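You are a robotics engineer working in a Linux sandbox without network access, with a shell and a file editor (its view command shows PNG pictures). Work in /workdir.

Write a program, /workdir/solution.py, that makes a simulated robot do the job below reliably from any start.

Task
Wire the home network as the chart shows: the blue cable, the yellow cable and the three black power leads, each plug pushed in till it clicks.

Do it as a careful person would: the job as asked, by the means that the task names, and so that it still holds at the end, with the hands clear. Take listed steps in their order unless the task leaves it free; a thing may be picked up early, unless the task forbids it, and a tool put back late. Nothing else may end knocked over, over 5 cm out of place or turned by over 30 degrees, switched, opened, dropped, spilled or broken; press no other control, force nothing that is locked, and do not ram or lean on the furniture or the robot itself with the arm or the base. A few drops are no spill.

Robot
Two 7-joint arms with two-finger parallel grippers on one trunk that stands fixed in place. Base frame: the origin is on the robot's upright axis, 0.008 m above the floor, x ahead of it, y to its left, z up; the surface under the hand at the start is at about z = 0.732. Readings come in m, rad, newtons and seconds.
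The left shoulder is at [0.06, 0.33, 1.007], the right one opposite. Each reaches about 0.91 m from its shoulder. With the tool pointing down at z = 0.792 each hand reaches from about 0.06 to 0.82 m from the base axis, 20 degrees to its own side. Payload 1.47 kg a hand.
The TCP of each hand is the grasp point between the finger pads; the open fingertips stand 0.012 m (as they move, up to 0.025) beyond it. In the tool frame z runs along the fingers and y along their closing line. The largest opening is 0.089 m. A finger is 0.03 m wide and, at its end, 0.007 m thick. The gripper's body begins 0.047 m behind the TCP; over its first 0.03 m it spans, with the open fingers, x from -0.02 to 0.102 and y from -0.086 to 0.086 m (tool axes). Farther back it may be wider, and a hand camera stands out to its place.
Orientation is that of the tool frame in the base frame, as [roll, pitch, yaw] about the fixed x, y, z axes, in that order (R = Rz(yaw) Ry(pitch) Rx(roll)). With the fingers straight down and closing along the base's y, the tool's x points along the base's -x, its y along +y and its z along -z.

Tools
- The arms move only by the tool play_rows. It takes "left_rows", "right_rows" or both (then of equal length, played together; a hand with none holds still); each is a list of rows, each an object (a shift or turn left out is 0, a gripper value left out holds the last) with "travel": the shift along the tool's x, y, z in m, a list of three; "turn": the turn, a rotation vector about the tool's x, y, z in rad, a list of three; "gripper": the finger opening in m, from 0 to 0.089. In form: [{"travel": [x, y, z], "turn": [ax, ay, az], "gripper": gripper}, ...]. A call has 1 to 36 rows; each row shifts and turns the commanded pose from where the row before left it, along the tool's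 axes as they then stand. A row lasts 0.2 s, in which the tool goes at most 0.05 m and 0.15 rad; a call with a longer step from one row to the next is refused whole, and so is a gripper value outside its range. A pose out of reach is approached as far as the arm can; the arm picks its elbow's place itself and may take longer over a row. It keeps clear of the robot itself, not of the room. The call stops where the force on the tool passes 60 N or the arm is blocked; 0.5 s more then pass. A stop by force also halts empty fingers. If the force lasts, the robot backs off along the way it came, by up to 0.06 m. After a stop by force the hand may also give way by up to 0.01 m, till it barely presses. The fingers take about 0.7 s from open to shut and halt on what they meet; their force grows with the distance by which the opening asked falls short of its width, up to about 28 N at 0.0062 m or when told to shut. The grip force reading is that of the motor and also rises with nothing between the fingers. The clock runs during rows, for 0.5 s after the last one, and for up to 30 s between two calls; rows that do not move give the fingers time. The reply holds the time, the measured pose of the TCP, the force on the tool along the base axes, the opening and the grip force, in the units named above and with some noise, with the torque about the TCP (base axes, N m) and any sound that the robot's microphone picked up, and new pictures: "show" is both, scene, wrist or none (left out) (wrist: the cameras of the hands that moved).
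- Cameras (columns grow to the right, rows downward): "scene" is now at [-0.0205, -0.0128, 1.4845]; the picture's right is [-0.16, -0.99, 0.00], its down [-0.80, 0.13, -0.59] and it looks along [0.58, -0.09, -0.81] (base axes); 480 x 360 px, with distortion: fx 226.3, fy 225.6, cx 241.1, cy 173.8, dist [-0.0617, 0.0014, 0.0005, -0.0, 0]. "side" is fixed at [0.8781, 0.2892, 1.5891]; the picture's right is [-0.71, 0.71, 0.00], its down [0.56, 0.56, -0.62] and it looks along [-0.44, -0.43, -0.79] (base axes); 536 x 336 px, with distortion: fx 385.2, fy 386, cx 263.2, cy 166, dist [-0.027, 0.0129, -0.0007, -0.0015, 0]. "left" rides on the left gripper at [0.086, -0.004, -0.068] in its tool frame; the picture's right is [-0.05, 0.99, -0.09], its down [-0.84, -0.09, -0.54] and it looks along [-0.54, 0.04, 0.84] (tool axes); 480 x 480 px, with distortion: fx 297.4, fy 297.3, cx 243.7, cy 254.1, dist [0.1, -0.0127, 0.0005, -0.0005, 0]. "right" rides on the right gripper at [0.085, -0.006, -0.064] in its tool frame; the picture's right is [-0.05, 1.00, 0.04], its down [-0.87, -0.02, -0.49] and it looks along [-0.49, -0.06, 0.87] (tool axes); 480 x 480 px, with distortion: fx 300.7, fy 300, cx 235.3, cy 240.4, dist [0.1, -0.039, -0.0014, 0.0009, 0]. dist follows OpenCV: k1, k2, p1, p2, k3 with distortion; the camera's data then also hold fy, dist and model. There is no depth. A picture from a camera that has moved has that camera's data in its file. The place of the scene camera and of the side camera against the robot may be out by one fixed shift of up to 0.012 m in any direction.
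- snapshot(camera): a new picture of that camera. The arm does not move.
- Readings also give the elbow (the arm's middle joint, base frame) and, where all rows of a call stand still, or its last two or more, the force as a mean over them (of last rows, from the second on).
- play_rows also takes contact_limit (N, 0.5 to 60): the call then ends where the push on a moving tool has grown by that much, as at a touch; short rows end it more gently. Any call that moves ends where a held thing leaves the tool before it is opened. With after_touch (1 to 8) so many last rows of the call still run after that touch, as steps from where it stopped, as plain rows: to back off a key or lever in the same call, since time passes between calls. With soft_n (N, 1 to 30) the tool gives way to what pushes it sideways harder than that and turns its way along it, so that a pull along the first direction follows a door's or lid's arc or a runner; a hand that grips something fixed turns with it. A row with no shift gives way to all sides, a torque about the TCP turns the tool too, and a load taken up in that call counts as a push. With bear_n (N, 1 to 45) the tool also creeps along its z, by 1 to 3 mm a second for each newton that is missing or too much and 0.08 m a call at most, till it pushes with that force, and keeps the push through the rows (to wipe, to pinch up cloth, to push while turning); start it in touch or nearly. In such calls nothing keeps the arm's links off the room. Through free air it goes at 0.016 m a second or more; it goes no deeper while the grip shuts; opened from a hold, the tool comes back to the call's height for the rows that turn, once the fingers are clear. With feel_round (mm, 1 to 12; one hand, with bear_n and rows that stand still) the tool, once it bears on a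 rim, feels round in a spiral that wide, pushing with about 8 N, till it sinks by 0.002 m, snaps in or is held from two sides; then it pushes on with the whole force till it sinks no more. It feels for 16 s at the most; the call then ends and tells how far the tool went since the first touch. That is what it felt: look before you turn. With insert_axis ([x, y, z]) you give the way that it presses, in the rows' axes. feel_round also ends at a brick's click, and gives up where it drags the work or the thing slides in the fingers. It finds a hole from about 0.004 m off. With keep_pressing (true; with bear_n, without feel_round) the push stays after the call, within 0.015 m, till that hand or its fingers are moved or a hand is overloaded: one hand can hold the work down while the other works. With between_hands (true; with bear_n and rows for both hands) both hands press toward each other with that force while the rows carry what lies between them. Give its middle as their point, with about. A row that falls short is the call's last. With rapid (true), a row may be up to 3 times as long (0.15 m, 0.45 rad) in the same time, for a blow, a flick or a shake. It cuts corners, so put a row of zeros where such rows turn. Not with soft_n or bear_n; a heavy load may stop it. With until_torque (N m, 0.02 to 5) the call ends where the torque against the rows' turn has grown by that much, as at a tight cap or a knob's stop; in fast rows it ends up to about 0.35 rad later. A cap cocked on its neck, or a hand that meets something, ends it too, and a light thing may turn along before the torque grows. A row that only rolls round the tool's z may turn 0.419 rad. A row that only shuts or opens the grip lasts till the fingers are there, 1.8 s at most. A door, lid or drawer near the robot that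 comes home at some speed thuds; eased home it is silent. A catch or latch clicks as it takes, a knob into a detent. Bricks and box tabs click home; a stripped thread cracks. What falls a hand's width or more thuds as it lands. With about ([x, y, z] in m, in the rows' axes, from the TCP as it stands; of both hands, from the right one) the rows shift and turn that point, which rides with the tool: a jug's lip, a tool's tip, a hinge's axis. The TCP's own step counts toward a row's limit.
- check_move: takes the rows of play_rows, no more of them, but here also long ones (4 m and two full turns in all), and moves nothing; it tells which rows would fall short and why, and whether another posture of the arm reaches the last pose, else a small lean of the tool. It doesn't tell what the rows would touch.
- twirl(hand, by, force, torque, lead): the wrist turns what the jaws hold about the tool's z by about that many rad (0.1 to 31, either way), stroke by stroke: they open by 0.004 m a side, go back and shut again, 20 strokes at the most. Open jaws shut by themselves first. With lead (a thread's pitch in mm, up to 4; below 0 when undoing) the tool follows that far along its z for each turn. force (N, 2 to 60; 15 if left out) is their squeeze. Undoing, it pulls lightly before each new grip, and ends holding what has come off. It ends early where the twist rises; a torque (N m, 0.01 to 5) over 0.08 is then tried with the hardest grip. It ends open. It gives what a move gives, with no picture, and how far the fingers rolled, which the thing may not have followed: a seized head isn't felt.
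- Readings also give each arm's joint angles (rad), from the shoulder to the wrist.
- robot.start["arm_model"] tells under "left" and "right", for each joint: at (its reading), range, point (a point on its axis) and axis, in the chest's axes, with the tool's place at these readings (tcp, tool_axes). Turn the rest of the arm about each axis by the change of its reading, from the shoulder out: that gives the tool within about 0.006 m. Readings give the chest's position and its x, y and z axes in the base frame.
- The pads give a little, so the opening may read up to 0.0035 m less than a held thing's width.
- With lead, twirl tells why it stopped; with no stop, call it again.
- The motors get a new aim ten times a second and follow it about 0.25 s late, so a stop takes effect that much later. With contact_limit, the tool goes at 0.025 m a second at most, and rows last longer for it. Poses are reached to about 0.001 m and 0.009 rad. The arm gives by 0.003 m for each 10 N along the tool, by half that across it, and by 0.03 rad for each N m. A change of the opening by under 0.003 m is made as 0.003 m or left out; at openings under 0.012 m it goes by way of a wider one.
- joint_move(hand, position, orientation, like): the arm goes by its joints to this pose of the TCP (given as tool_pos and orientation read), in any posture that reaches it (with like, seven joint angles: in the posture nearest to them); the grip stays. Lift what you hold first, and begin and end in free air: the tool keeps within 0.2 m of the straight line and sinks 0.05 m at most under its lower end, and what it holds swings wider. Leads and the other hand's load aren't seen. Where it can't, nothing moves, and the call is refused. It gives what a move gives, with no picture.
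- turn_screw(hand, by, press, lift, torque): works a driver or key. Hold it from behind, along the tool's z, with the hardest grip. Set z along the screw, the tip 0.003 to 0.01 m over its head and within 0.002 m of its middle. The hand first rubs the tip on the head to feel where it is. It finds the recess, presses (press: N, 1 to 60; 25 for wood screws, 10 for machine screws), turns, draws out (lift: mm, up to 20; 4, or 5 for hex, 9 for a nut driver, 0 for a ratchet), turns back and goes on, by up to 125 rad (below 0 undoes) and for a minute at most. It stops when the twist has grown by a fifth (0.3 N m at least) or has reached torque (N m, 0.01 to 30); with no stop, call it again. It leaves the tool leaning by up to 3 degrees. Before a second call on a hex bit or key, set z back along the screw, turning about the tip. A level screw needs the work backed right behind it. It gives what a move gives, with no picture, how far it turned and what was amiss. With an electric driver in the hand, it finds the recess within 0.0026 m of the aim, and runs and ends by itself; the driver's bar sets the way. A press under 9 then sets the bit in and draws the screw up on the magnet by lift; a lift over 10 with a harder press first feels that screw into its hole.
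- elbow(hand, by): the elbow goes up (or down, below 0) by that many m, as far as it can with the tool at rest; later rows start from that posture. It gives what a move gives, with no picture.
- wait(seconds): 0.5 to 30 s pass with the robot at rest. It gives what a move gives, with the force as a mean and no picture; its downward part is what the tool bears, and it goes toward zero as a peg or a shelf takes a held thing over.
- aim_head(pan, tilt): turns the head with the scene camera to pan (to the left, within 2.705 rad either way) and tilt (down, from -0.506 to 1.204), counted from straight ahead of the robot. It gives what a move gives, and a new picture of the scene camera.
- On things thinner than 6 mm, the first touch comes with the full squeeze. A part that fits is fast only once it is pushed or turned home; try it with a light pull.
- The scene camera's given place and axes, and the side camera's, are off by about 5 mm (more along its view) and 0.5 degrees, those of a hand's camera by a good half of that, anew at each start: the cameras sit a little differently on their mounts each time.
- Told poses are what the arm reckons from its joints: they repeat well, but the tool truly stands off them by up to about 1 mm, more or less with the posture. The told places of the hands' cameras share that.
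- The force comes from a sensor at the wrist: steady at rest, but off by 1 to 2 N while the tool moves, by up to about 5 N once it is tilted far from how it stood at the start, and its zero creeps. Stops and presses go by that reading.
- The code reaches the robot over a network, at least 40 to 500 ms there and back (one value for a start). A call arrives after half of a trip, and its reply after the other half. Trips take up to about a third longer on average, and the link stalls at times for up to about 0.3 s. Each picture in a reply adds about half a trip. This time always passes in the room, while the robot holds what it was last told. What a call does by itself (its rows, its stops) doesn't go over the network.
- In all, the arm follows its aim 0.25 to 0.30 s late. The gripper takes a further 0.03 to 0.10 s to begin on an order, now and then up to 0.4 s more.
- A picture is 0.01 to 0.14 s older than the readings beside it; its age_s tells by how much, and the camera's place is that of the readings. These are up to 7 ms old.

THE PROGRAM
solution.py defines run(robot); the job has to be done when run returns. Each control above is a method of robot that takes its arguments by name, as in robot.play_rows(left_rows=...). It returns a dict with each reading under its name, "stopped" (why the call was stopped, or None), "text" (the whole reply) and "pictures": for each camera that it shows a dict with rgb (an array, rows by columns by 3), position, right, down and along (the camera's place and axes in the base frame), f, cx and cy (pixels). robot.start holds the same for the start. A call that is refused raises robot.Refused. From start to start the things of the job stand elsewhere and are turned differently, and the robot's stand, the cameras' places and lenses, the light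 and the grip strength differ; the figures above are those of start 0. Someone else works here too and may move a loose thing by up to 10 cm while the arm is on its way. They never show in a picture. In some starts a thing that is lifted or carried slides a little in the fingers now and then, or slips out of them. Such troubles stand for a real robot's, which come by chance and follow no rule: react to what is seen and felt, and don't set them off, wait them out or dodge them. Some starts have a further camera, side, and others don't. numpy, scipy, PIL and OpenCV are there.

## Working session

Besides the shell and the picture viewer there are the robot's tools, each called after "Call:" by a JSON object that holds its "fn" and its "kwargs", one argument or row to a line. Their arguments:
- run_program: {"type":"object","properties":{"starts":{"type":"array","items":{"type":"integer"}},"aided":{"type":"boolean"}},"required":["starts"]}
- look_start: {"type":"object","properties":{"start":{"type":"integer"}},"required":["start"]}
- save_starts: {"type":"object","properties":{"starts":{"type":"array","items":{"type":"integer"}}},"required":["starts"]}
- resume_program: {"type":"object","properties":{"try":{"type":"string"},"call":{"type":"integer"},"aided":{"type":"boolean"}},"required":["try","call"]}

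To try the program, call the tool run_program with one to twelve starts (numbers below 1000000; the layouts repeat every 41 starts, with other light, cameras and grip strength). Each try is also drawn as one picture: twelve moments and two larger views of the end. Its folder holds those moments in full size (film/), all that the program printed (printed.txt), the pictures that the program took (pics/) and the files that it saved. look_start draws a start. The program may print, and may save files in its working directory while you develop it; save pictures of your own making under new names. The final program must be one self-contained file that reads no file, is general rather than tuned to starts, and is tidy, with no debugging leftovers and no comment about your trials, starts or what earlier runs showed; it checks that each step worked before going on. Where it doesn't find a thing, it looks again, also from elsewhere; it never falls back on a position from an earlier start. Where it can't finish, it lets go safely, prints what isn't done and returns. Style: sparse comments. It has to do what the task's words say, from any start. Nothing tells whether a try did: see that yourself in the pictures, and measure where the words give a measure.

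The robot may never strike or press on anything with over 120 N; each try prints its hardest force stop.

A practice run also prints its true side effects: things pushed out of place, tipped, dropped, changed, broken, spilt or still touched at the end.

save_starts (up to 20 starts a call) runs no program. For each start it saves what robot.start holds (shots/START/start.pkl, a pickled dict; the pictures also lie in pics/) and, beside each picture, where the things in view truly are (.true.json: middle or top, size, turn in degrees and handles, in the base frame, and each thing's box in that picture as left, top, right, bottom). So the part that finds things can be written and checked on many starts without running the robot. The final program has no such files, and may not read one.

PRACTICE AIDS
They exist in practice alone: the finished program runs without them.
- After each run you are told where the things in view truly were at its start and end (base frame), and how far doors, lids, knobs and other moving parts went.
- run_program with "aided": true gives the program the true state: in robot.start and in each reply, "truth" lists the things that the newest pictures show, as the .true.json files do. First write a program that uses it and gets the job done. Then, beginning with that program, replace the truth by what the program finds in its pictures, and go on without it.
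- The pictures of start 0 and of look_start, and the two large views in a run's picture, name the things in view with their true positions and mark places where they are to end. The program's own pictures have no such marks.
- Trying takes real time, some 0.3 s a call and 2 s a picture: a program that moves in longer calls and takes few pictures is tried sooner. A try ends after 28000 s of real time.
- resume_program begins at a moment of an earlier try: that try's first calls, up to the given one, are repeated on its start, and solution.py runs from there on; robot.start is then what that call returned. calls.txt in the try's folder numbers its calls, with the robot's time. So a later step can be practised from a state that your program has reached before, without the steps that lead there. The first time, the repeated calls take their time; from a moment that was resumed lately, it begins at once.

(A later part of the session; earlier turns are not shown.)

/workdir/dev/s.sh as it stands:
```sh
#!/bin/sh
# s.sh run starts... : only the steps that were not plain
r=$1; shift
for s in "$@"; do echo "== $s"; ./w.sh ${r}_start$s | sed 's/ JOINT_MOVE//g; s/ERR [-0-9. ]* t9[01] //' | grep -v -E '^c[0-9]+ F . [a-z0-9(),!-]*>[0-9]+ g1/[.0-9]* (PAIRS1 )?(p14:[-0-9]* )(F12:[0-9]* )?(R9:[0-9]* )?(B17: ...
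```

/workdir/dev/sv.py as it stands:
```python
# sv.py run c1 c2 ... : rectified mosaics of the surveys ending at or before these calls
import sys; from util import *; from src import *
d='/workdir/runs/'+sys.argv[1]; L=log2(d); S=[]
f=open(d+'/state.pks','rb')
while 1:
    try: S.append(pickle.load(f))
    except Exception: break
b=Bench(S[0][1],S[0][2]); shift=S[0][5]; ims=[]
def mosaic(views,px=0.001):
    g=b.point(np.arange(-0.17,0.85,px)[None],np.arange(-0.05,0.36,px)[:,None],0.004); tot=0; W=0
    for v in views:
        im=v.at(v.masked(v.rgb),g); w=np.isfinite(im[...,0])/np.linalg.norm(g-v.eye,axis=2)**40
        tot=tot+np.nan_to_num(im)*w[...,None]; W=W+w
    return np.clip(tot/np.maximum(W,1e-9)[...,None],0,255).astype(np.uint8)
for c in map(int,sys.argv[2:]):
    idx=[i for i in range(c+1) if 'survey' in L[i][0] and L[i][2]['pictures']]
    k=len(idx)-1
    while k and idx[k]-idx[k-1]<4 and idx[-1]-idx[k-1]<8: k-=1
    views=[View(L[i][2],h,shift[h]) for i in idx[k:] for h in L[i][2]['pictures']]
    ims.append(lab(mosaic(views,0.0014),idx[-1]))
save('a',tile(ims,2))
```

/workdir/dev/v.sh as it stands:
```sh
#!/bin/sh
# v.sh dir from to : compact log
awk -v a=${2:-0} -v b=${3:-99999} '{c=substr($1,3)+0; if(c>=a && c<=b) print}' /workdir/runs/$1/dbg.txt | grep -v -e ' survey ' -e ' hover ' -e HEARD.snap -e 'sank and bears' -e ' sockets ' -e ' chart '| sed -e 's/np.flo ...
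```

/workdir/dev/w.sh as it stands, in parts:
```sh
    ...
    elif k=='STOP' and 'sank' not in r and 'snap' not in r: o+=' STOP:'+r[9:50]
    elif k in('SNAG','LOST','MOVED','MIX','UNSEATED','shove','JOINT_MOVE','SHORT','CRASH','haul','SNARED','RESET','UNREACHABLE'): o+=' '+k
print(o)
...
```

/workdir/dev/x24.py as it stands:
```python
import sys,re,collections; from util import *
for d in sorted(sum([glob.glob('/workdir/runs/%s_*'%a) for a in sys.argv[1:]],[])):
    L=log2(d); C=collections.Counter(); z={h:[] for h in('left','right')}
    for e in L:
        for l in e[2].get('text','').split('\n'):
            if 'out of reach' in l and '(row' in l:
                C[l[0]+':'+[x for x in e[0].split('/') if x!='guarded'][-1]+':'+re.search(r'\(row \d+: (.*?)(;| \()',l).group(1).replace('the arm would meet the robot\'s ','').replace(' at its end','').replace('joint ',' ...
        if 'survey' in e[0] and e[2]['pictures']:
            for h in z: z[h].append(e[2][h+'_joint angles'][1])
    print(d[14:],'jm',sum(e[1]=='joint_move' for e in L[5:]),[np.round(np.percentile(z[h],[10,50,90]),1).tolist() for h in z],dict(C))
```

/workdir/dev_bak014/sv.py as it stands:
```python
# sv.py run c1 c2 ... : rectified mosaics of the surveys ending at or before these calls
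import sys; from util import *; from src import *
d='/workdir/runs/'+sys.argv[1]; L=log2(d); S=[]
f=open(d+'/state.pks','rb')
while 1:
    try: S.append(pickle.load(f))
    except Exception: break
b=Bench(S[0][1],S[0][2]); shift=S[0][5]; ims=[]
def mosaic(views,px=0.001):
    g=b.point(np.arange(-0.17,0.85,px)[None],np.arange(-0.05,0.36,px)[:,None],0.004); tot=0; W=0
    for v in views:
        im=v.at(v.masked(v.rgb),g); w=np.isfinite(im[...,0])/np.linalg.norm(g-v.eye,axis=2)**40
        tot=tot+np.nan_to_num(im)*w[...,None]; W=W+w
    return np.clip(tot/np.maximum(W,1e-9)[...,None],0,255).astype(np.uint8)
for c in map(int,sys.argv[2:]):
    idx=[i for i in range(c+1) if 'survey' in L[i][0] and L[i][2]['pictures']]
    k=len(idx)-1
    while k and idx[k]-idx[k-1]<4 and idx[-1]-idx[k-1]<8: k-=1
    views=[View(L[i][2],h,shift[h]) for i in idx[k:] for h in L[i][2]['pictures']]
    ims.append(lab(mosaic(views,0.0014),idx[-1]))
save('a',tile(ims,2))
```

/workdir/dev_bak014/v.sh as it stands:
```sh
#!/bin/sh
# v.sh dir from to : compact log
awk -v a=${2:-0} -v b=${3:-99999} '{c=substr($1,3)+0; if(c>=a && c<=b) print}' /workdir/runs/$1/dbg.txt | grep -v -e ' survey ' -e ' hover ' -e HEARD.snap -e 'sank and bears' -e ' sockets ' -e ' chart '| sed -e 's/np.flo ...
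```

Call:
{"fn": "run_program", "kwargs": {
  "starts": [50,73,78,81,85,86,87,88,89,91,93,98],
  "aided": true
}}

```text
start 50: the program ran to its end; ended at 1101 s after 470 calls; force stops 0; side effects: none; picture: runs/025_start50/film.png
truly, at the start (base frame, m): blue network cable middle [0.372, 0.093, 0.752]; blue network plug middle [0.384, 0.395, 0.754], turned -1.0 degrees; blue network plug middle [0.345, -0.207, 0.754], turned 175.0 degrees; yellow network cable middle [0.383, 0.057, 0.754]; yellow network plug middle [0.353, 0.278, 0.755], turned 11.0 degrees; yellow network plug middle [0.402, -0.165, 0.754], turned -179.0 degrees; black power lead middle [0.499, 0.021, 0.752]; black power plug middle [0.412, 0.245, 0.754], turned -16.0 degrees; black power plug middle [0.546, -0.213, 0.754], turned 163.0 degrees; black power lead middle [0.508, 0.206, 0.752]; black power plug middle [0.523, 0.464, 0.754], turned 13.0 degrees; black power plug middle [0.532, -0.06, 0.754], turned 176.0 degrees; black power lead middle [0.538, 0.091, 0.75]; black power plug middle [0.47, 0.352, 0.754], turned 50.0 degrees; black power plug middle [0.593, -0.183, 0.754], turned -173.0 degrees
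truly, at the end (base frame, m): blue network cable middle [0.447, -0.015, 0.766]; blue network plug middle [0.559, 0.182, 0.792], turned -86.0 degrees; blue network plug middle [0.587, -0.195, 0.792], turned -86.0 degrees; yellow network cable middle [0.438, 0.286, 0.77]; yellow network plug middle [0.546, 0.36, 0.792], turned -86.0 degrees; yellow network plug middle [0.552, 0.268, 0.791], turned -83.0 degrees; black power lead middle [0.488, -0.043, 0.769]; black power plug middle [0.574, -0.054, 0.792], turned -86.0 degrees; black power plug middle [0.581, -0.149, 0.792], turned 94.0 degrees; black power lead middle [0.474, 0.199, 0.762]; black power plug middle [0.539, 0.42, 0.793], turned -86.0 degrees; black power plug middle [0.567, 0.042, 0.792], turned -86.0 degrees; black power lead middle [0.487, 0.018, 0.774]; black power plug middle [0.56, 0.136, 0.792], turned -87.0 degrees; black power plug middle [0.571, -0.006, 0.792], turned -86.0 degrees
real time 1723

start 73: the program ran to its end; ended at 1117 s after 456 calls; force stops 0; side effects: none; picture: runs/025_start73/film.png
truly, at the start (base frame, m): blue network cable middle [0.313, -0.006, 0.74]; blue network plug middle [0.407, 0.269, 0.744], turned -36.0 degrees; blue network plug middle [0.288, -0.305, 0.744], turned 178.0 degrees; yellow network cable middle [0.396, 0.06, 0.74]; yellow network plug middle [0.496, 0.259, 0.744], turned -29.0 degrees; yellow network plug middle [0.33, -0.15, 0.744], turned 168.0 degrees; black power lead middle [0.443, -0.154, 0.739]; black power plug middle [0.496, 0.116, 0.743], turned -13.0 degrees; black power plug middle [0.418, -0.431, 0.743], turned 164.0 degrees; black power lead middle [0.419, -0.082, 0.742]; black power plug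 middle [0.393, 0.181, 0.743], turned -2.0 degrees; black power plug middle [0.405, -0.333, 0.743], turned -124.0 degrees; black power lead middle [0.522, -0.11, 0.739]; black power plug middle [0.562, 0.164, 0.743], turned 7.0 degrees; black power plug middle [0.521, -0.387, 0.743], turned 179.0 degrees
truly, at the end (base frame, m): blue network cable middle [0.41, -0.202, 0.758]; blue network plug middle [0.552, -0.029, 0.781], turned -95.0 degrees; blue network plug middle [0.52, -0.404, 0.781], turned -95.0 degrees; yellow network cable middle [0.446, 0.107, 0.761]; yellow network plug middle [0.567, 0.149, 0.781], turned -95.0 degrees; yellow network plug middle [0.559, 0.059, 0.781], turned -95.0 degrees; black power lead middle [0.431, -0.234, 0.759]; black power plug middle [0.53, -0.264, 0.781], turned -95.0 degrees; black power plug middle [0.522, -0.359, 0.781], turned -101.0 degrees; black power lead middle [0.451, 0.014, 0.758]; black power plug middle [0.57, 0.209, 0.781], turned -166.0 degrees; black power plug middle [0.538, -0.168, 0.781], turned -95.0 degrees; black power lead middle [0.404, -0.142, 0.754]; black power plug middle [0.546, -0.074, 0.781], turned -95.0 degrees; black power plug middle [0.534, -0.216, 0.781], turned -95.0 degrees
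real time 1744

start 78: the program ran to its end; ended at 1231 s after 454 calls; force stops 0; side effects: none; picture: runs/025_start78/film.png
truly, at the start (base frame, m): blue network cable middle [0.38, -0.026, 0.749]; blue network plug middle [0.398, 0.277, 0.752], turned -3.0 degrees; blue network plug middle [0.362, -0.328, 0.752], turned 177.0 degrees; yellow network cable middle [0.542, 0.094, 0.75]; yellow network plug middle [0.635, 0.295, 0.752], turned -20.0 degrees; yellow network plug middle [0.423, -0.094, 0.753], turned 145.0 degrees; black power lead middle [0.467, -0.122, 0.749]; black power plug middle [0.503, 0.156, 0.752], turned -6.0 degrees; black power plug middle [0.438, -0.401, 0.752], turned 173.0 degrees; black power lead middle [0.488, 0.013, 0.748]; black power plug middle [0.466, 0.292, 0.752], turned 2.0 degrees; black power plug middle [0.508, -0.265, 0.752], turned -177.0 degrees; black power lead middle [0.619, -0.032, 0.748]; black power plug middle [0.656, 0.24, 0.752], turned -12.0 degrees; black power plug middle [0.581, -0.303, 0.752], turned 149.0 degrees
truly, at the end (base frame, m): blue network cable middle [0.515, -0.141, 0.765]; blue network plug middle [0.645, 0.066, 0.79], turned -91.0 degrees; blue network plug middle [0.632, -0.311, 0.79], turned -92.0 degrees; yellow network cable middle [0.579, 0.128, 0.781]; yellow network plug middle [0.65, 0.244, 0.79], turned -90.0 degrees; yellow network plug middle [0.647, 0.153, 0.79], turned -90.0 degrees; black power lead middle [0.584, -0.098, 0.783]; black power plug middle [0.635, -0.169, 0.79], turned -95.0 degrees; black power plug middle [0.632, -0.264, 0.79], turned -95.0 degrees; black power lead middle [0.562, 0.12, 0.761]; black power plug middle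 [0.651, 0.305, 0.79], turned -92.0 degrees; black power plug middle [0.638, -0.074, 0.79], turned -92.0 degrees; black power lead middle [0.579, -0.019, 0.765]; black power plug middle [0.641, 0.02, 0.789], turned -93.0 degrees; black power plug middle [0.637, -0.122, 0.79], turned -92.0 degrees
real time 1810

start 81: the program ran to its end; ended at 999 s after 400 calls; force stops 0; side effects: none; picture: runs/025_start81/film.png
truly, at the start (base frame, m): blue network cable middle [0.33, -0.111, 0.753]; blue network plug middle [0.275, 0.185, 0.755], turned 16.0 degrees; blue network plug middle [0.324, -0.409, 0.755], turned 166.0 degrees; yellow network cable middle [0.303, 0.094, 0.755]; yellow network plug middle [0.305, 0.278, 0.76], turned 43.0 degrees; yellow network plug middle [0.257, -0.12, 0.755], turned 171.0 degrees; black power lead middle [0.334, 0.018, 0.752]; black power plug middle [0.402, 0.29, 0.754], turned -12.0 degrees; black power plug middle [0.258, -0.25, 0.754], turned 151.0 degrees; black power lead middle [0.351, 0.097, 0.751]; black power plug middle [0.375, 0.373, 0.754], turned 1.0 degrees; black power plug middle [0.402, -0.172, 0.754], turned -158.0 degrees; black power lead middle [0.478, -0.029, 0.751]; black power plug middle [0.52, 0.235, 0.754], turned -21.0 degrees; black power plug middle [0.49, -0.266, 0.754], turned -130.0 degrees; wiring chart middle [0.798, -0.115, 0.89], turned -92.0 degrees
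truly, at the end (base frame, m): blue network cable middle [0.403, -0.132, 0.768]; blue network plug middle [0.546, 0.045, 0.793], turned -95.0 degrees; blue network plug middle [0.512, -0.331, 0.792], turned -95.0 degrees; yellow network cable middle [0.454, 0.197, 0.771]; yellow network plug middle [0.562, 0.223, 0.792], turned -94.0 degrees; yellow network plug middle [0.554, 0.132, 0.792], turned -94.0 degrees; black power lead middle [0.404, -0.176, 0.767]; black power plug middle [0.523, -0.19, 0.792], turned -96.0 degrees; black power plug middle [0.514, -0.284, 0.792], turned -95.0 degrees; black power lead middle [0.442, 0.112, 0.763]; black power plug middle [0.566, 0.283, 0.792], turned -95.0 degrees; black power plug middle [0.531, -0.094, 0.792], turned -96.0 degrees; black power lead middle [0.424, -0.055, 0.766]; black power plug middle [0.54, 0.0, 0.792], turned -96.0 degrees; black power plug middle [0.527, -0.142, 0.792], turned -95.0 degrees
real time 1526

start 85: the program ran to its end; ended at 1035 s after 386 calls; force stops 0; side effects: none; picture: runs/025_start85/film.png
truly, at the start (base frame, m): blue network cable middle [0.311, -0.013, 0.754]; blue network plug middle [0.317, 0.287, 0.756], turned 3.0 degrees; blue network plug middle [0.263, -0.308, 0.756], turned 166.0 degrees; yellow network cable middle [0.3, -0.103, 0.755]; yellow network plug middle [0.252, 0.111, 0.756], turned 22.0 degrees; yellow network plug middle [0.329, -0.32, 0.756], turned -170.0 degrees; black power lead middle [0.386, -0.227, 0.752]; black power plug middle [0.374, 0.039, 0.755], turned -3.0 degrees; black power plug middle [0.428, -0.452, 0.755], turned -108.0 degrees; black power lead middle [0.462, -0.187, 0.752]; black power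 plug middle [0.399, 0.074, 0.755], turned 39.0 degrees; black power plug middle [0.49, -0.451, 0.755], turned -134.0 degrees; black power lead middle [0.491, -0.042, 0.752]; black power plug middle [0.519, 0.232, 0.755], turned 5.0 degrees; black power plug middle [0.524, -0.316, 0.755], turned -175.0 degrees
truly, at the end (base frame, m): blue network cable middle [0.403, -0.202, 0.768]; blue network plug middle [0.527, -0.01, 0.793], turned -90.0 degrees; blue network plug middle [0.529, -0.387, 0.793], turned -90.0 degrees; yellow network cable middle [0.412, 0.112, 0.772]; yellow network plug middle [0.526, 0.169, 0.793], turned -90.0 degrees; yellow network plug middle [0.526, 0.078, 0.793], turned -89.0 degrees; black power lead middle [0.427, -0.227, 0.773]; black power plug middle [0.527, -0.246, 0.793], turned -90.0 degrees; black power plug middle [0.527, -0.341, 0.793], turned -25.0 degrees; black power lead middle [0.463, -0.153, 0.766]; black power plug middle [0.525, -0.056, 0.793], turned -90.0 degrees; black power plug middle [0.526, -0.198, 0.793], turned -90.0 degrees; black power lead middle [0.421, 0.031, 0.764]; black power plug middle [0.523, 0.229, 0.793], turned -89.0 degrees; black power plug middle [0.526, -0.15, 0.793], turned -90.0 degrees
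real time 1571

start 86: the program ran to its end; ended at 1039 s after 403 calls; force stops 0; side effects: none; picture: runs/025_start86/film.png
truly, at the start (base frame, m): blue network cable middle [0.296, -0.176, 0.752]; blue network plug middle [0.279, 0.126, 0.754], turned 4.0 degrees; blue network plug middle [0.294, -0.479, 0.754], turned 174.0 degrees; yellow network cable middle [0.27, -0.04, 0.752]; yellow network plug middle [0.341, 0.164, 0.754], turned -34.0 degrees; yellow network plug middle [0.288, -0.253, 0.754], turned -162.0 degrees; black power lead middle [0.273, -0.071, 0.749]; black power plug middle [0.245, 0.192, 0.753], turned -15.0 degrees; black power plug middle [0.314, -0.343, 0.753], turned -176.0 degrees; black power lead middle [0.352, -0.091, 0.749]; black power plug middle [0.411, 0.16, 0.753], turned -45.0 degrees; black power plug middle [0.336, -0.352, 0.753], turned 148.0 degrees; black power lead middle [0.398, -0.189, 0.749]; black power plug middle [0.479, 0.039, 0.753], turned -73.0 degrees; black power plug middle [0.405, -0.46, 0.753], turned -155.0 degrees; wiring chart middle [0.757, -0.244, 0.879], turned -94.0 degrees
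truly, at the end (base frame, m): blue network cable middle [0.4, -0.236, 0.765]; blue network plug middle [0.516, -0.052, 0.792], turned -93.0 degrees; blue network plug middle [0.501, -0.429, 0.791], turned -92.0 degrees; yellow network cable middle [0.405, 0.081, 0.769]; yellow network plug middle [0.523, 0.127, 0.791], turned -93.0 degrees; yellow network plug middle [0.519, 0.036, 0.791], turned -92.0 degrees; black power lead middle [0.422, -0.02, 0.769]; black power plug middle [0.523, 0.187, 0.791], turned -92.0 degrees; black power plug middle [0.509, -0.192, 0.791], turned -92.0 degrees; black power lead middle [0.414, -0.12, 0.765]; black power plug middle [0.512, -0.098, 0.791], turned -92.0 degrees; black power plug middle [0.507, -0.24, 0.791], turned -91.0 degrees; black power lead middle [0.424, -0.257, 0.768]; black power plug middle [0.505, -0.287, 0.791], turned -93.0 degrees; black power plug middle [0.501, -0.383, 0.79], turned -92.0 degrees
real time 1741

start 87: the program ran to its end; ended at 940 s after 378 calls; force stops 0; side effects: none; picture: runs/025_start87/film.png
truly, at the start (base frame, m): blue network cable middle [0.3, 0.046, 0.739]; blue network plug middle [0.251, 0.342, 0.743], turned 14.0 degrees; blue network plug middle [0.341, -0.247, 0.743], turned -158.0 degrees; yellow network cable middle [0.335, 0.015, 0.739]; yellow network plug middle [0.316, 0.235, 0.743], turned -6.0 degrees; yellow network plug middle [0.373, -0.203, 0.743], turned -162.0 degrees; black power lead middle [0.432, 0.081, 0.739]; black power plug middle [0.366, 0.336, 0.742], turned -13.0 degrees; black power plug middle [0.553, -0.164, 0.742], turned -177.0 degrees; black power lead middle [0.416, 0.069, 0.739]; black power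 plug middle [0.495, 0.314, 0.742], turned 5.0 degrees; black power plug middle [0.403, -0.162, 0.742], turned -126.0 degrees; black power lead middle [0.477, -0.008, 0.738]; black power plug middle [0.418, 0.267, 0.742], turned 12.0 degrees; black power plug middle [0.536, -0.283, 0.742], turned -168.0 degrees; wiring chart middle [0.799, -0.055, 0.861], turned -83.0 degrees
truly, at the end (base frame, m): blue network cable middle [0.428, -0.09, 0.754]; blue network plug middle [0.53, 0.11, 0.78], turned -82.0 degrees; blue network plug middle [0.575, -0.264, 0.78], turned -83.0 degrees; yellow network cable middle [0.4, 0.217, 0.759]; yellow network plug middle [0.508, 0.288, 0.78], turned -84.0 degrees; yellow network plug middle [0.519, 0.198, 0.78], turned -82.0 degrees; black power lead middle [0.449, 0.013, 0.752]; black power plug middle [0.533, 0.065, 0.78], turned -84.0 degrees; black power plug middle [0.55, -0.076, 0.78], turned -83.0 degrees; black power lead middle [0.436, 0.128, 0.751]; black power plug middle [0.499, 0.348, 0.779], turned -83.0 degrees; black power plug middle [0.545, -0.029, 0.78], turned -83.0 degrees; black power lead middle [0.483, -0.098, 0.754]; black power plug middle [0.556, -0.124, 0.779], turned -83.0 degrees; black power plug middle [0.568, -0.218, 0.78], turned 97.0 degrees
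real time 1321

start 88: the program ran to its end; ended at 2113 s after 928 calls; force stops 0; side effects: none; picture: runs/025_start88/film.png
truly, at the start (base frame, m): blue network cable middle [0.319, 0.081, 0.751]; blue network plug middle [0.297, 0.384, 0.755], turned 4.0 degrees; blue network plug middle [0.341, -0.221, 0.755], turned -176.0 degrees; yellow network cable middle [0.252, 0.094, 0.751]; yellow network plug middle [0.346, 0.278, 0.756], turned -41.0 degrees; yellow network plug middle [0.3, -0.093, 0.755], turned -139.0 degrees; black power lead middle [0.497, 0.084, 0.751]; black power plug middle [0.492, 0.366, 0.754], turned 1.0 degrees; black power plug middle [0.503, -0.197, 0.754], turned -179.0 degrees; black power lead middle [0.491, 0.029, 0.752]; black power plug middle [0.534, 0.305, 0.754], turned -10.0 degrees; black power plug middle [0.4, -0.226, 0.754], turned 140.0 degrees; black power lead middle [0.455, 0.022, 0.752]; black power plug middle [0.377, 0.287, 0.754], turned 26.0 degrees; black power plug middle [0.543, -0.236, 0.755], turned -158.0 degrees
truly, at the end (base frame, m): blue network cable middle [0.431, -0.064, 0.768]; blue network plug middle [0.549, 0.126, 0.792], turned -87.0 degrees; blue network plug middle [0.564, -0.249, 0.792], turned -89.0 degrees; yellow network cable middle [0.428, 0.249, 0.772]; yellow network plug middle [0.542, 0.306, 0.792], turned -88.0 degrees; yellow network plug middle [0.545, 0.215, 0.792], turned -88.0 degrees; black power lead middle [0.45, 0.162, 0.766]; black power plug middle [0.538, 0.365, 0.792], turned -88.0 degrees; black power plug middle [0.552, -0.013, 0.792], turned -87.0 degrees; black power lead middle [0.461, 0.001, 0.768]; black power plug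 middle [0.549, 0.081, 0.793], turned -88.0 degrees; black power plug middle [0.555, -0.061, 0.792], turned 128.0 degrees; black power lead middle [0.411, 0.013, 0.76]; black power plug middle [0.557, -0.109, 0.792], turned -89.0 degrees; black power plug middle [0.331, 0.178, 0.754], turned 160.0 degrees
Not done: a black plug is not plugged in
real time 2843

start 89: the program ran to its end; ended at 955 s after 422 calls; force stops 0; side effects: none; picture: runs/025_start89/film.png
truly, at the start (base frame, m): blue network cable middle [0.32, -0.029, 0.749]; blue network plug middle [0.291, 0.273, 0.753], turned 8.0 degrees; blue network plug middle [0.347, -0.33, 0.752], turned -175.0 degrees; yellow network cable middle [0.379, 0.144, 0.749]; yellow network plug middle [0.334, 0.357, 0.752], turned -9.0 degrees; yellow network plug middle [0.416, -0.076, 0.752], turned -172.0 degrees; black power lead middle [0.323, 0.076, 0.748]; black power plug middle [0.268, 0.352, 0.752], turned 11.0 degrees; black power plug middle [0.379, -0.199, 0.752], turned -169.0 degrees; black power lead middle [0.487, 0.014, 0.748]; black power plug middle [0.504, 0.295, 0.752], turned -4.0 degrees; black power plug middle [0.468, -0.267, 0.752], turned 176.0 degrees; black power lead middle [0.495, -0.052, 0.749]; black power plug middle [0.537, 0.163, 0.752], turned -60.0 degrees; black power plug middle [0.535, -0.301, 0.752], turned -148.0 degrees
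truly, at the end (base frame, m): blue network cable middle [0.46, -0.104, 0.761]; blue network plug middle [0.557, 0.114, 0.79], turned -84.0 degrees; blue network plug middle [0.601, -0.26, 0.79], turned -83.0 degrees; yellow network cable middle [0.465, 0.181, 0.77]; yellow network plug middle [0.537, 0.292, 0.79], turned -84.0 degrees; yellow network plug middle [0.547, 0.201, 0.79], turned -82.0 degrees; black power lead middle [0.491, 0.132, 0.776]; black power plug middle [0.528, 0.351, 0.79], turned -82.0 degrees; black power plug middle [0.572, -0.025, 0.79], turned -84.0 degrees; black power lead middle [0.49, 0.023, 0.759]; black power plug middle [0.561, 0.068, 0.79], turned -83.0 degrees; black power plug middle [0.577, -0.073, 0.79], turned 97.0 degrees; black power lead middle [0.509, -0.089, 0.772]; black power plug middle [0.583, -0.12, 0.79], turned -84.0 degrees; black power plug middle [0.594, -0.215, 0.79], turned 97.0 degrees
real time 1657

start 91: the program ran to its end; ended at 1223 s after 531 calls; force stops 0; side effects: none; picture: runs/025_start91/film.png
truly, at the start (base frame, m): blue network cable middle [0.374, 0.093, 0.752]; blue network plug middle [0.383, 0.395, 0.754], turned 0.0 degrees; blue network plug middle [0.345, -0.207, 0.754], turned 174.0 degrees; yellow network cable middle [0.385, 0.056, 0.754]; yellow network plug middle [0.353, 0.276, 0.755], turned 11.0 degrees; yellow network plug middle [0.406, -0.166, 0.754], turned -176.0 degrees; black power lead middle [0.499, 0.021, 0.752]; black power plug middle [0.412, 0.245, 0.754], turned -17.0 degrees; black power plug middle [0.546, -0.213, 0.754], turned 164.0 degrees; black power lead middle [0.509, 0.206, 0.752]; black power plug middle [0.523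, 0.461, 0.754], turned 16.0 degrees; black power plug middle [0.532, -0.06, 0.754], turned 176.0 degrees; black power lead middle [0.538, 0.09, 0.75]; black power plug middle [0.469, 0.349, 0.754], turned 53.0 degrees; black power plug middle [0.593, -0.183, 0.754], turned -173.0 degrees
truly, at the end (base frame, m): blue network cable middle [0.447, -0.014, 0.767]; blue network plug middle [0.559, 0.181, 0.792], turned -86.0 degrees; blue network plug middle [0.587, -0.195, 0.792], turned -86.0 degrees; yellow network cable middle [0.435, 0.295, 0.771]; yellow network plug middle [0.546, 0.36, 0.792], turned -86.0 degrees; yellow network plug middle [0.552, 0.269, 0.792], turned -85.0 degrees; black power lead middle [0.492, -0.049, 0.767]; black power plug middle [0.574, -0.054, 0.792], turned -86.0 degrees; black power plug middle [0.581, -0.149, 0.792], turned 18.0 degrees; black power lead middle [0.443, 0.213, 0.764]; black power plug middle [0.539, 0.418, 0.792], turned -82.0 degrees; black power plug middle [0.567, 0.041, 0.792], turned -86.0 degrees; black power lead middle [0.44, 0.076, 0.769]; black power plug middle [0.56, 0.135, 0.792], turned -87.0 degrees; black power plug middle [0.571, -0.006, 0.792], turned -86.0 degrees
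real time 1801

start 93: the program ran to its end; ended at 710 s after 281 calls; force stops 0; side effects: none; picture: runs/025_start93/film.png
truly, at the start (base frame, m): blue network cable middle [0.422, 0.08, 0.747]; blue network plug middle [0.451, 0.375, 0.751], turned 10.0 degrees; blue network plug middle [0.371, -0.206, 0.751], turned -157.0 degrees; yellow network cable middle [0.449, -0.063, 0.747]; yellow network plug middle [0.492, 0.154, 0.751], turned -16.0 degrees; yellow network plug middle [0.458, -0.282, 0.751], turned -171.0 degrees; black power lead middle [0.504, -0.076, 0.746]; black power plug middle [0.535, 0.203, 0.75], turned -6.0 degrees; black power plug middle [0.474, -0.356, 0.75], turned 174.0 degrees; black power lead middle [0.602, 0.07, 0.747]; black power plug middle [0.678, 0.305, 0.75], turned 8.0 degrees; black power plug middle [0.51, -0.174, 0.75], turned 171.0 degrees; black power lead middle [0.618, -0.051, 0.747]; black power plug middle [0.615, 0.204, 0.75], turned -44.0 degrees; black power plug middle [0.529, -0.273, 0.75], turned 109.0 degrees
truly, at the end (base frame, m): blue network cable middle [0.535, -0.101, 0.763]; blue network plug middle [0.679, 0.066, 0.788], turned -96.0 degrees; blue network plug middle [0.642, -0.309, 0.788], turned -96.0 degrees; yellow network cable middle [0.575, 0.204, 0.768]; yellow network plug middle [0.696, 0.245, 0.788], turned -96.0 degrees; yellow network plug middle [0.685, 0.154, 0.788], turned -95.0 degrees; black power lead middle [0.524, -0.164, 0.761]; black power plug middle [0.654, -0.168, 0.788], turned -96.0 degrees; black power plug middle [0.643, -0.263, 0.788], turned -18.0 degrees; black power lead middle [0.607, 0.119, 0.759]; black power plug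 middle [0.7, 0.304, 0.788], turned -96.0 degrees; black power plug middle [0.663, -0.073, 0.788], turned -95.0 degrees; black power lead middle [0.616, -0.052, 0.763]; black power plug middle [0.673, 0.021, 0.788], turned -96.0 degrees; black power plug middle [0.659, -0.121, 0.788], turned -96.0 degrees
real time 1104

start 98: the program ran to its end; ended at 1375 s after 572 calls; force stops 0; side effects: none; picture: runs/025_start98/film.png
truly, at the start (base frame, m): blue network cable middle [0.318, 0.105, 0.745]; blue network plug middle [0.338, 0.398, 0.747], turned -19.0 degrees; blue network plug middle [0.364, -0.185, 0.747], turned 158.0 degrees; yellow network cable middle [0.342, 0.116, 0.744]; yellow network plug middle [0.403, 0.325, 0.747], turned -32.0 degrees; yellow network plug middle [0.346, -0.104, 0.747], turned -175.0 degrees; black power lead middle [0.337, 0.038, 0.743]; black power plug middle [0.281, 0.314, 0.746], turned 9.0 degrees; black power plug middle [0.394, -0.237, 0.746], turned -168.0 degrees; black power lead middle [0.491, 0.017, 0.743]; black power plug middle [0.405, 0.282, 0.746], turned 25.0 degrees; black power plug middle [0.541, -0.254, 0.746], turned 178.0 degrees; black power lead middle [0.49, 0.058, 0.743]; black power plug middle [0.469, 0.299, 0.746], turned 46.0 degrees; black power plug middle [0.462, -0.201, 0.746], turned -172.0 degrees; wiring chart middle [0.82, 0.005, 0.877], turned -88.0 degrees
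truly, at the end (base frame, m): blue network cable middle [0.425, -0.058, 0.76]; blue network plug middle [0.542, 0.118, 0.785], turned -90.0 degrees; blue network plug middle [0.547, -0.259, 0.784], turned -90.0 degrees; yellow network cable middle [0.453, 0.191, 0.775]; yellow network plug middle [0.54, 0.296, 0.784], turned -87.0 degrees; yellow network plug middle [0.541, 0.205, 0.784], turned -87.0 degrees; black power lead middle [0.429, 0.031, 0.762]; black power plug middle [0.541, 0.072, 0.784], turned -90.0 degrees; black power plug middle [0.543, -0.07, 0.784], turned -89.0 degrees; black power lead middle [0.468, -0.078, 0.764]; black power plug middle [0.543, -0.118, 0.784], turned -89.0 degrees; black power plug middle [0.544, -0.213, 0.784], turned -89.0 degrees; black power lead middle [0.458, 0.132, 0.759]; black power plug middle [0.538, 0.357, 0.784], turned -89.0 degrees; black power plug middle [0.542, -0.022, 0.784], turned -89.0 degrees
real time 2179
```

```bash
cd /workdir/dev; ./s.sh 025 50 73 78 81 85 86 87 89 91 93 98 | grep -v 'B26:[0-9]* OK$' | cut -c1-170; ./w.sh 025_start88 | sed 's/ JOINT_MOVE//g' | cut -c1-150 | head -34; python3 x24.py 025 | cut -c1-250 | grep -v '{}'
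```

```text
== 50
c215 F l l6(131,211,7,93)->1 g1/.051 short0.0034 spare-0.0002 p14:11 OK
c239 F l l7(410,203,7,-94)->2 g0/.000 short0.0004 spare-0.0009 END lay(420,150,-90 c0.00)
c283 S l u8(-111,103,7,67)->4 g0/.000 tow0.0476/0.0476 pinch0.0043
c380 F l u8(114,157,7,78)->4 g1/.000 tow0.1034/0.003 pinch0.0039
c403 F l u8(178,154,7,67)->4 g0/.016 short0.0036 spare0.0002 lay(150,230,69 c0.00)
== 73
c95 F r a2(101,81,7,83)->8 g1/.055 short0.0100 spare-1.0000
== 78
c316 F r a1(284,265,7,-103)->9 g0/.090 short0.0031 spare-0.0001 lay(285,220,-102 c0.00)
c337 F r a1(276,266,7,-106)->9 g1/.187 tow0.047/0.047 pinch0.0029
== 81
c220 F r u9(696,177,7,-92)!->10 g1/.000 short0.0011 spare-0.0021 lay(690,130,-96 c0.00)
c241 F r u9(691,129,7,-84)!->10 UNREACHABLE g1/.000 short0.0006 spare-0.0021 lay(690,170,-94 c0.00)
c264 F r u9(699,169,7,-88)!->10 g0/.000 short0.0007 spare-0.0009 END lay(705,110,-93 c0.00)
c337 F l u8(113,171,7,87)->4 g1/.159 tow0.1113/0.0111 pinch0.0043
== 85
c235 F r l7(379,240,7,-90)->2 g1/.085 p14:1 F12:5 R9:9 B17:9 B22:10 B26:11 R12:20 OK
== 86
c35 S l a2(5,291,6,77)->0 SHORT g0/.000 PAIRS1 SHORT lay(-30,150,87 c0.00)
c155 F l a0(68,134,7,54)->5 SHORT g1/.000 p14:7 R9:10 OK
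c177 S l l6(12,186,7,80)->1 SHORT g0/.036 lay(15,230,106 c0.00)
c197 F l a2(57,171,7,84)->0 SHORT g1/.018 p14:9 OK
c219 F l l6(3,224,7,110)->1 SHORT g1/.024 p14:11 OK
c340 F l u8(102,220,7,114)->4 SHORT g0/.016 lay(135,260,106 c0.00)
c363 F l u8(130,257,7,129)->4 SHORT g1/.044 p14:11 OK SHORT
== 87
c225 F r l7(410,206,7,-93)->2 g1/.002 STOP:n row 4 (right hand): the held thing left LOST
== 89
c311 F l u8(94,142,7,79)->4 g0/.015 tow0.1977/0.0825 pinch0.0044
== 91
c168 S l u8(14,171,7,85)->4 g0/.000 lay(90,140,91 c0.00) STOP:n row 2 (left hand): the held thing left  SNAG LOST
c304 F l l7(413,193,7,-94)->2 g0/.000 short0.0008 spare-0.0010 END lay(360,240,-89 c0.00)
c325 F l l7(358,240,7,-94)->2 g0/.000 short0.0010 spare-0.0010 END lay(375,200,-88 c0.00)
c464 F l u8(98,153,7,81)->4 g1/.133 tow0.047/0.0667 pinch0.0041
== 93
== 98
c30 S r a3(610,17,5,-94)->9 g0/.000 END PAIRS2 lay(660,130,-89 c0.00)
c263 F r l7(413,208,7,-98)->2 g0/.000 short0.0003 spare-0.0011 END lay(360,240,-99 c0.00)
c282 F r l7(357,240,7,-105)->2 g1/.013 short0.0011 spare0.0017 lay(285,260,-103 c0.00)
c304 S l u8(-112,217,7,78)->4 g0/.000 tow0.0476/0.0476 pinch0.0043
c328 F l l7(291,248,7,-86)->2 g0/.054 short0.0007 spare-0.0011 END lay(405,170,-85 c0.00)
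c424 F r a1(504,196,7,-83)->7 g0/.054 short0.0036 spare0.0004 lay(510,150,-83 c0.00)
c500 F l u8(93,178,7,96)->4 g0/.000 tow0.0636/0.1037 pinch0.0043 <thud>
c523 F l u8(114,181,7,89)->4 g1/.070 short0.0033 spare0.0002 p14:1 F12:12 OK
 MIX MIX MIX MIX MIX MIX
c30 S l a4(59,21,6,72)->8 g0/.014 END PAIRS1 lay(15,120,92 c0.00)
c58 F r a1(560,71,7,-92)->6 g1/.107 p14:5 R9:8 OK
c83 S r a5(406,24,7,-96)!->9 ERR 0.3 -1.3 0.6 -179 t61 g0/.000 short0.0012 spare-0.0280
c101 F l a4(10,120,7,91)->5 g1/.000 p14:4 R9:8 OK
c127 F l a0(59,182,7,106)->8 g1/.123 short0.0080 spare-1.0000
c148 S l l6(78,213,7,42)->1 g0/.000 lay(15,200,46 c0.00)
c170 F l a0(58,182,7,106)->8 g1/.000 p14:5 R9:8 OK
c196 F l a2(-16,58,7,98)->0 g1/.000 p14:5 R9:9 OK
c222 F l l6(10,203,7,50)->1 g1/.000 p14:1 F12:8 R9:13 OK
c247 F l l7(352,294,7,-107)->2 g1/.000 p14:6 R9:10 OK
c273 S r a3(563,149,7,-99)!->7 ERR 0.7 -1.7 0.6 -174 t90 g0/.000 lay(660,150,-98 c0.00)
c293 F r a5(366,35,7,-6)!->9 ERR -0.3 -1.0 0.6 178 t90 tow0.1019/0.1019 pinch0.004
c316 F r a5(296,65,7,35)!->9 ERR -0.2 1.0 0.6 -178 t90 g0/.000 lay(225,170,14 c0.00)
c338 F r a3(636,148,7,-92)!->7 ERR 0.9 -1.1 0.6 -166 t90 g1/.000 p14:5 R9:8 OK
c362 F r a5(224,168,7,57)!->9 ERR -0.6 0.9 0.6 178 t90 g0/.000 lay(210,200,56 c0.01)
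c384 F r a5(210,200,7,72)!->9 ERR -0.5 0.4 0.6 179 t90 g0/.000 lay(240,170,70 c0.00)
c404 F r a5(239,168,7,65)!->9 ERR -0.9 0.7 -0.4 179 t90 g0/.000 lay(210,200,66 c0.00)
c425 F r a5(209,199,7,68)!->9 ERR -0.4 0.4 0.6 -179 t90 g0/.000 lay(240,170,69 c0.00)
c446 F r u9(574,233,7,-88)->10 g1/.000 p14:5 R9:7 B17:10 OK
c471 S l a5(241,169,7,65)!->9 ERR -0.8 0.1 -0.4 179 t90 g0/.000 lay(225,220,66 c0.02)
c493 F l u8(128,250,7,91)->4 g1/.000 p14:8 R9:12 OK
c516 F r a5(225,219,7,72)!->9 ERR -0.5 0.9 0.6 179 t90 g0/.000 lay(225,180,77 c0.00)
c536 F r a5(225,180,7,68)!->9 ERR 0.1 0.4 0.6 -179 t90 g0/.000 lay(210,220,66 c0.00)
c557 F r a5(208,219,7,72)!->9 ERR -0.0 1.2 0.6 179 t90 g0/.000 lay(225,180,71 c0.00)
c578 F r a5(224,180,7,65)!->9 ERR -0.7 0.6 0.6 -179 t90 g0/.000 lay(210,220,64 c0.00)
c598 F r a5(208,218,7,68)!->9 ERR -0.3 0.5 0.6 179 t90 g0/.000 lay(225,180,71 c0.00)
c620 F r a5(223,180,7,65)!->9 ERR -0.0 0.8 0.6 -179 t90 g0/.000 lay(210,220,65 c0.00)
c642 F r a5(207,219,7,72)!->9 ERR 0.0 0.6 0.6 179 t90 g0/.000 lay(180,250,71 c0.00)
c663 F r a5(180,248,7,83)!->9 ERR -0.1 1.7 0.6 178 t90 g0/.001 lay(195,210,82 c0.00)
c684 F r a5(196,209,7,72)!->9 ERR -0.0 1.1 0.6 179 t90 g0/.000 lay(180,250,74 c0.00)
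c705 F r a5(178,250,7,80)!->9 ERR -0.0 1.4 0.6 179 t90 g0/.002 lay(195,210,82 c0.00)
c725 F r a5(194,209,7,72)!->9 ERR -0.1 0.9 0.6 178 t90 g0/.000 lay(180,250,73 c0.00)
c745 F r a5(179,248,7,80)!->9 ERR -0.4 1.2 0.6 179 t90 g0/.000 lay(195,210,81 c0.00)
025_start86 jm 25 [[0.3, 0.6, 0.9], [0.8, 1.2, 1.7]] {'r:park:j7': 13}
```

```bash
cd /workdir/dev; python3 sv.py 025_start88 58 83 293 316 338 362 404 446; sh v.sh 025_start88 293 385 | grep -E "inspect|grasp|tow|lay|elbow" | cut -c1-170
```

```text
[c297 t732] inspect a5(366,35,6,-9 m0.74 ERR -0.3 -1.0 0.6 178 t90) raw 3.8 [0.135 0.06 ]
[c297 t732] tow cord 36 leash 0.1019 cost 0.1019 [0.407 0.128 0.002]
[c297 t732] tow to [0.317 0.084 0.003] 0.2443 0.156 -1.2 0.1445
[c320 t781] inspect a5(298,63,6,40 m0.89 ERR -0.2 1.0 0.6 -178 t90) raw 5.0 [ 0. -0.06]
[c320 t781] grasp [-2.385 -0.12 -0. ] cost 0.11 ready 0 blocked 0.000 width 0.012
[c322 t786] elbow right -0.0263 from 0.4844 [-0.225 0.764 1.14 1.792 -0.634 1.002 -0.857]
[c327 t796] lay down 0.225 0.17 0.2614 crowd 0.0
[c342 t838] inspect a3(637,148,6,-90 m0.89 ERR 0.9 -1.1 0.6 -166 t90) raw 3.5 [-0.015 0.15 ]
[c343 t839] elbow right 0.0342 from 0.868 [-1.037 0.778 1.381 1.951 -0.71 1.349 -2.545]
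[c343 t839] grasp [-1.532 0.04 0. ] cost -0.55 ready 1 blocked 0.000 width 0.012
[c345 t843] elbow right -0.0253 from 0.5273 [-1.443 0.693 1.655 2.332 -0.719 1.07 -1.724]
[c366 t901] inspect a5(225,166,6,54 m0.91 ERR -0.6 0.9 0.6 178 t90) raw 4.5 [-0.015 0. ]
[c366 t901] grasp [-2.151 -0.04 -0. ] cost -0.07 ready 0 blocked 0.000 width 0.012
[c368 t905] elbow right -0.0314 from 0.4199 [ 0.016 0.82 1.1 1.667 -0.689 1.07 -0.808]
[c373 t915] lay down 0.21 0.2 0.9911 crowd 0.0073
```

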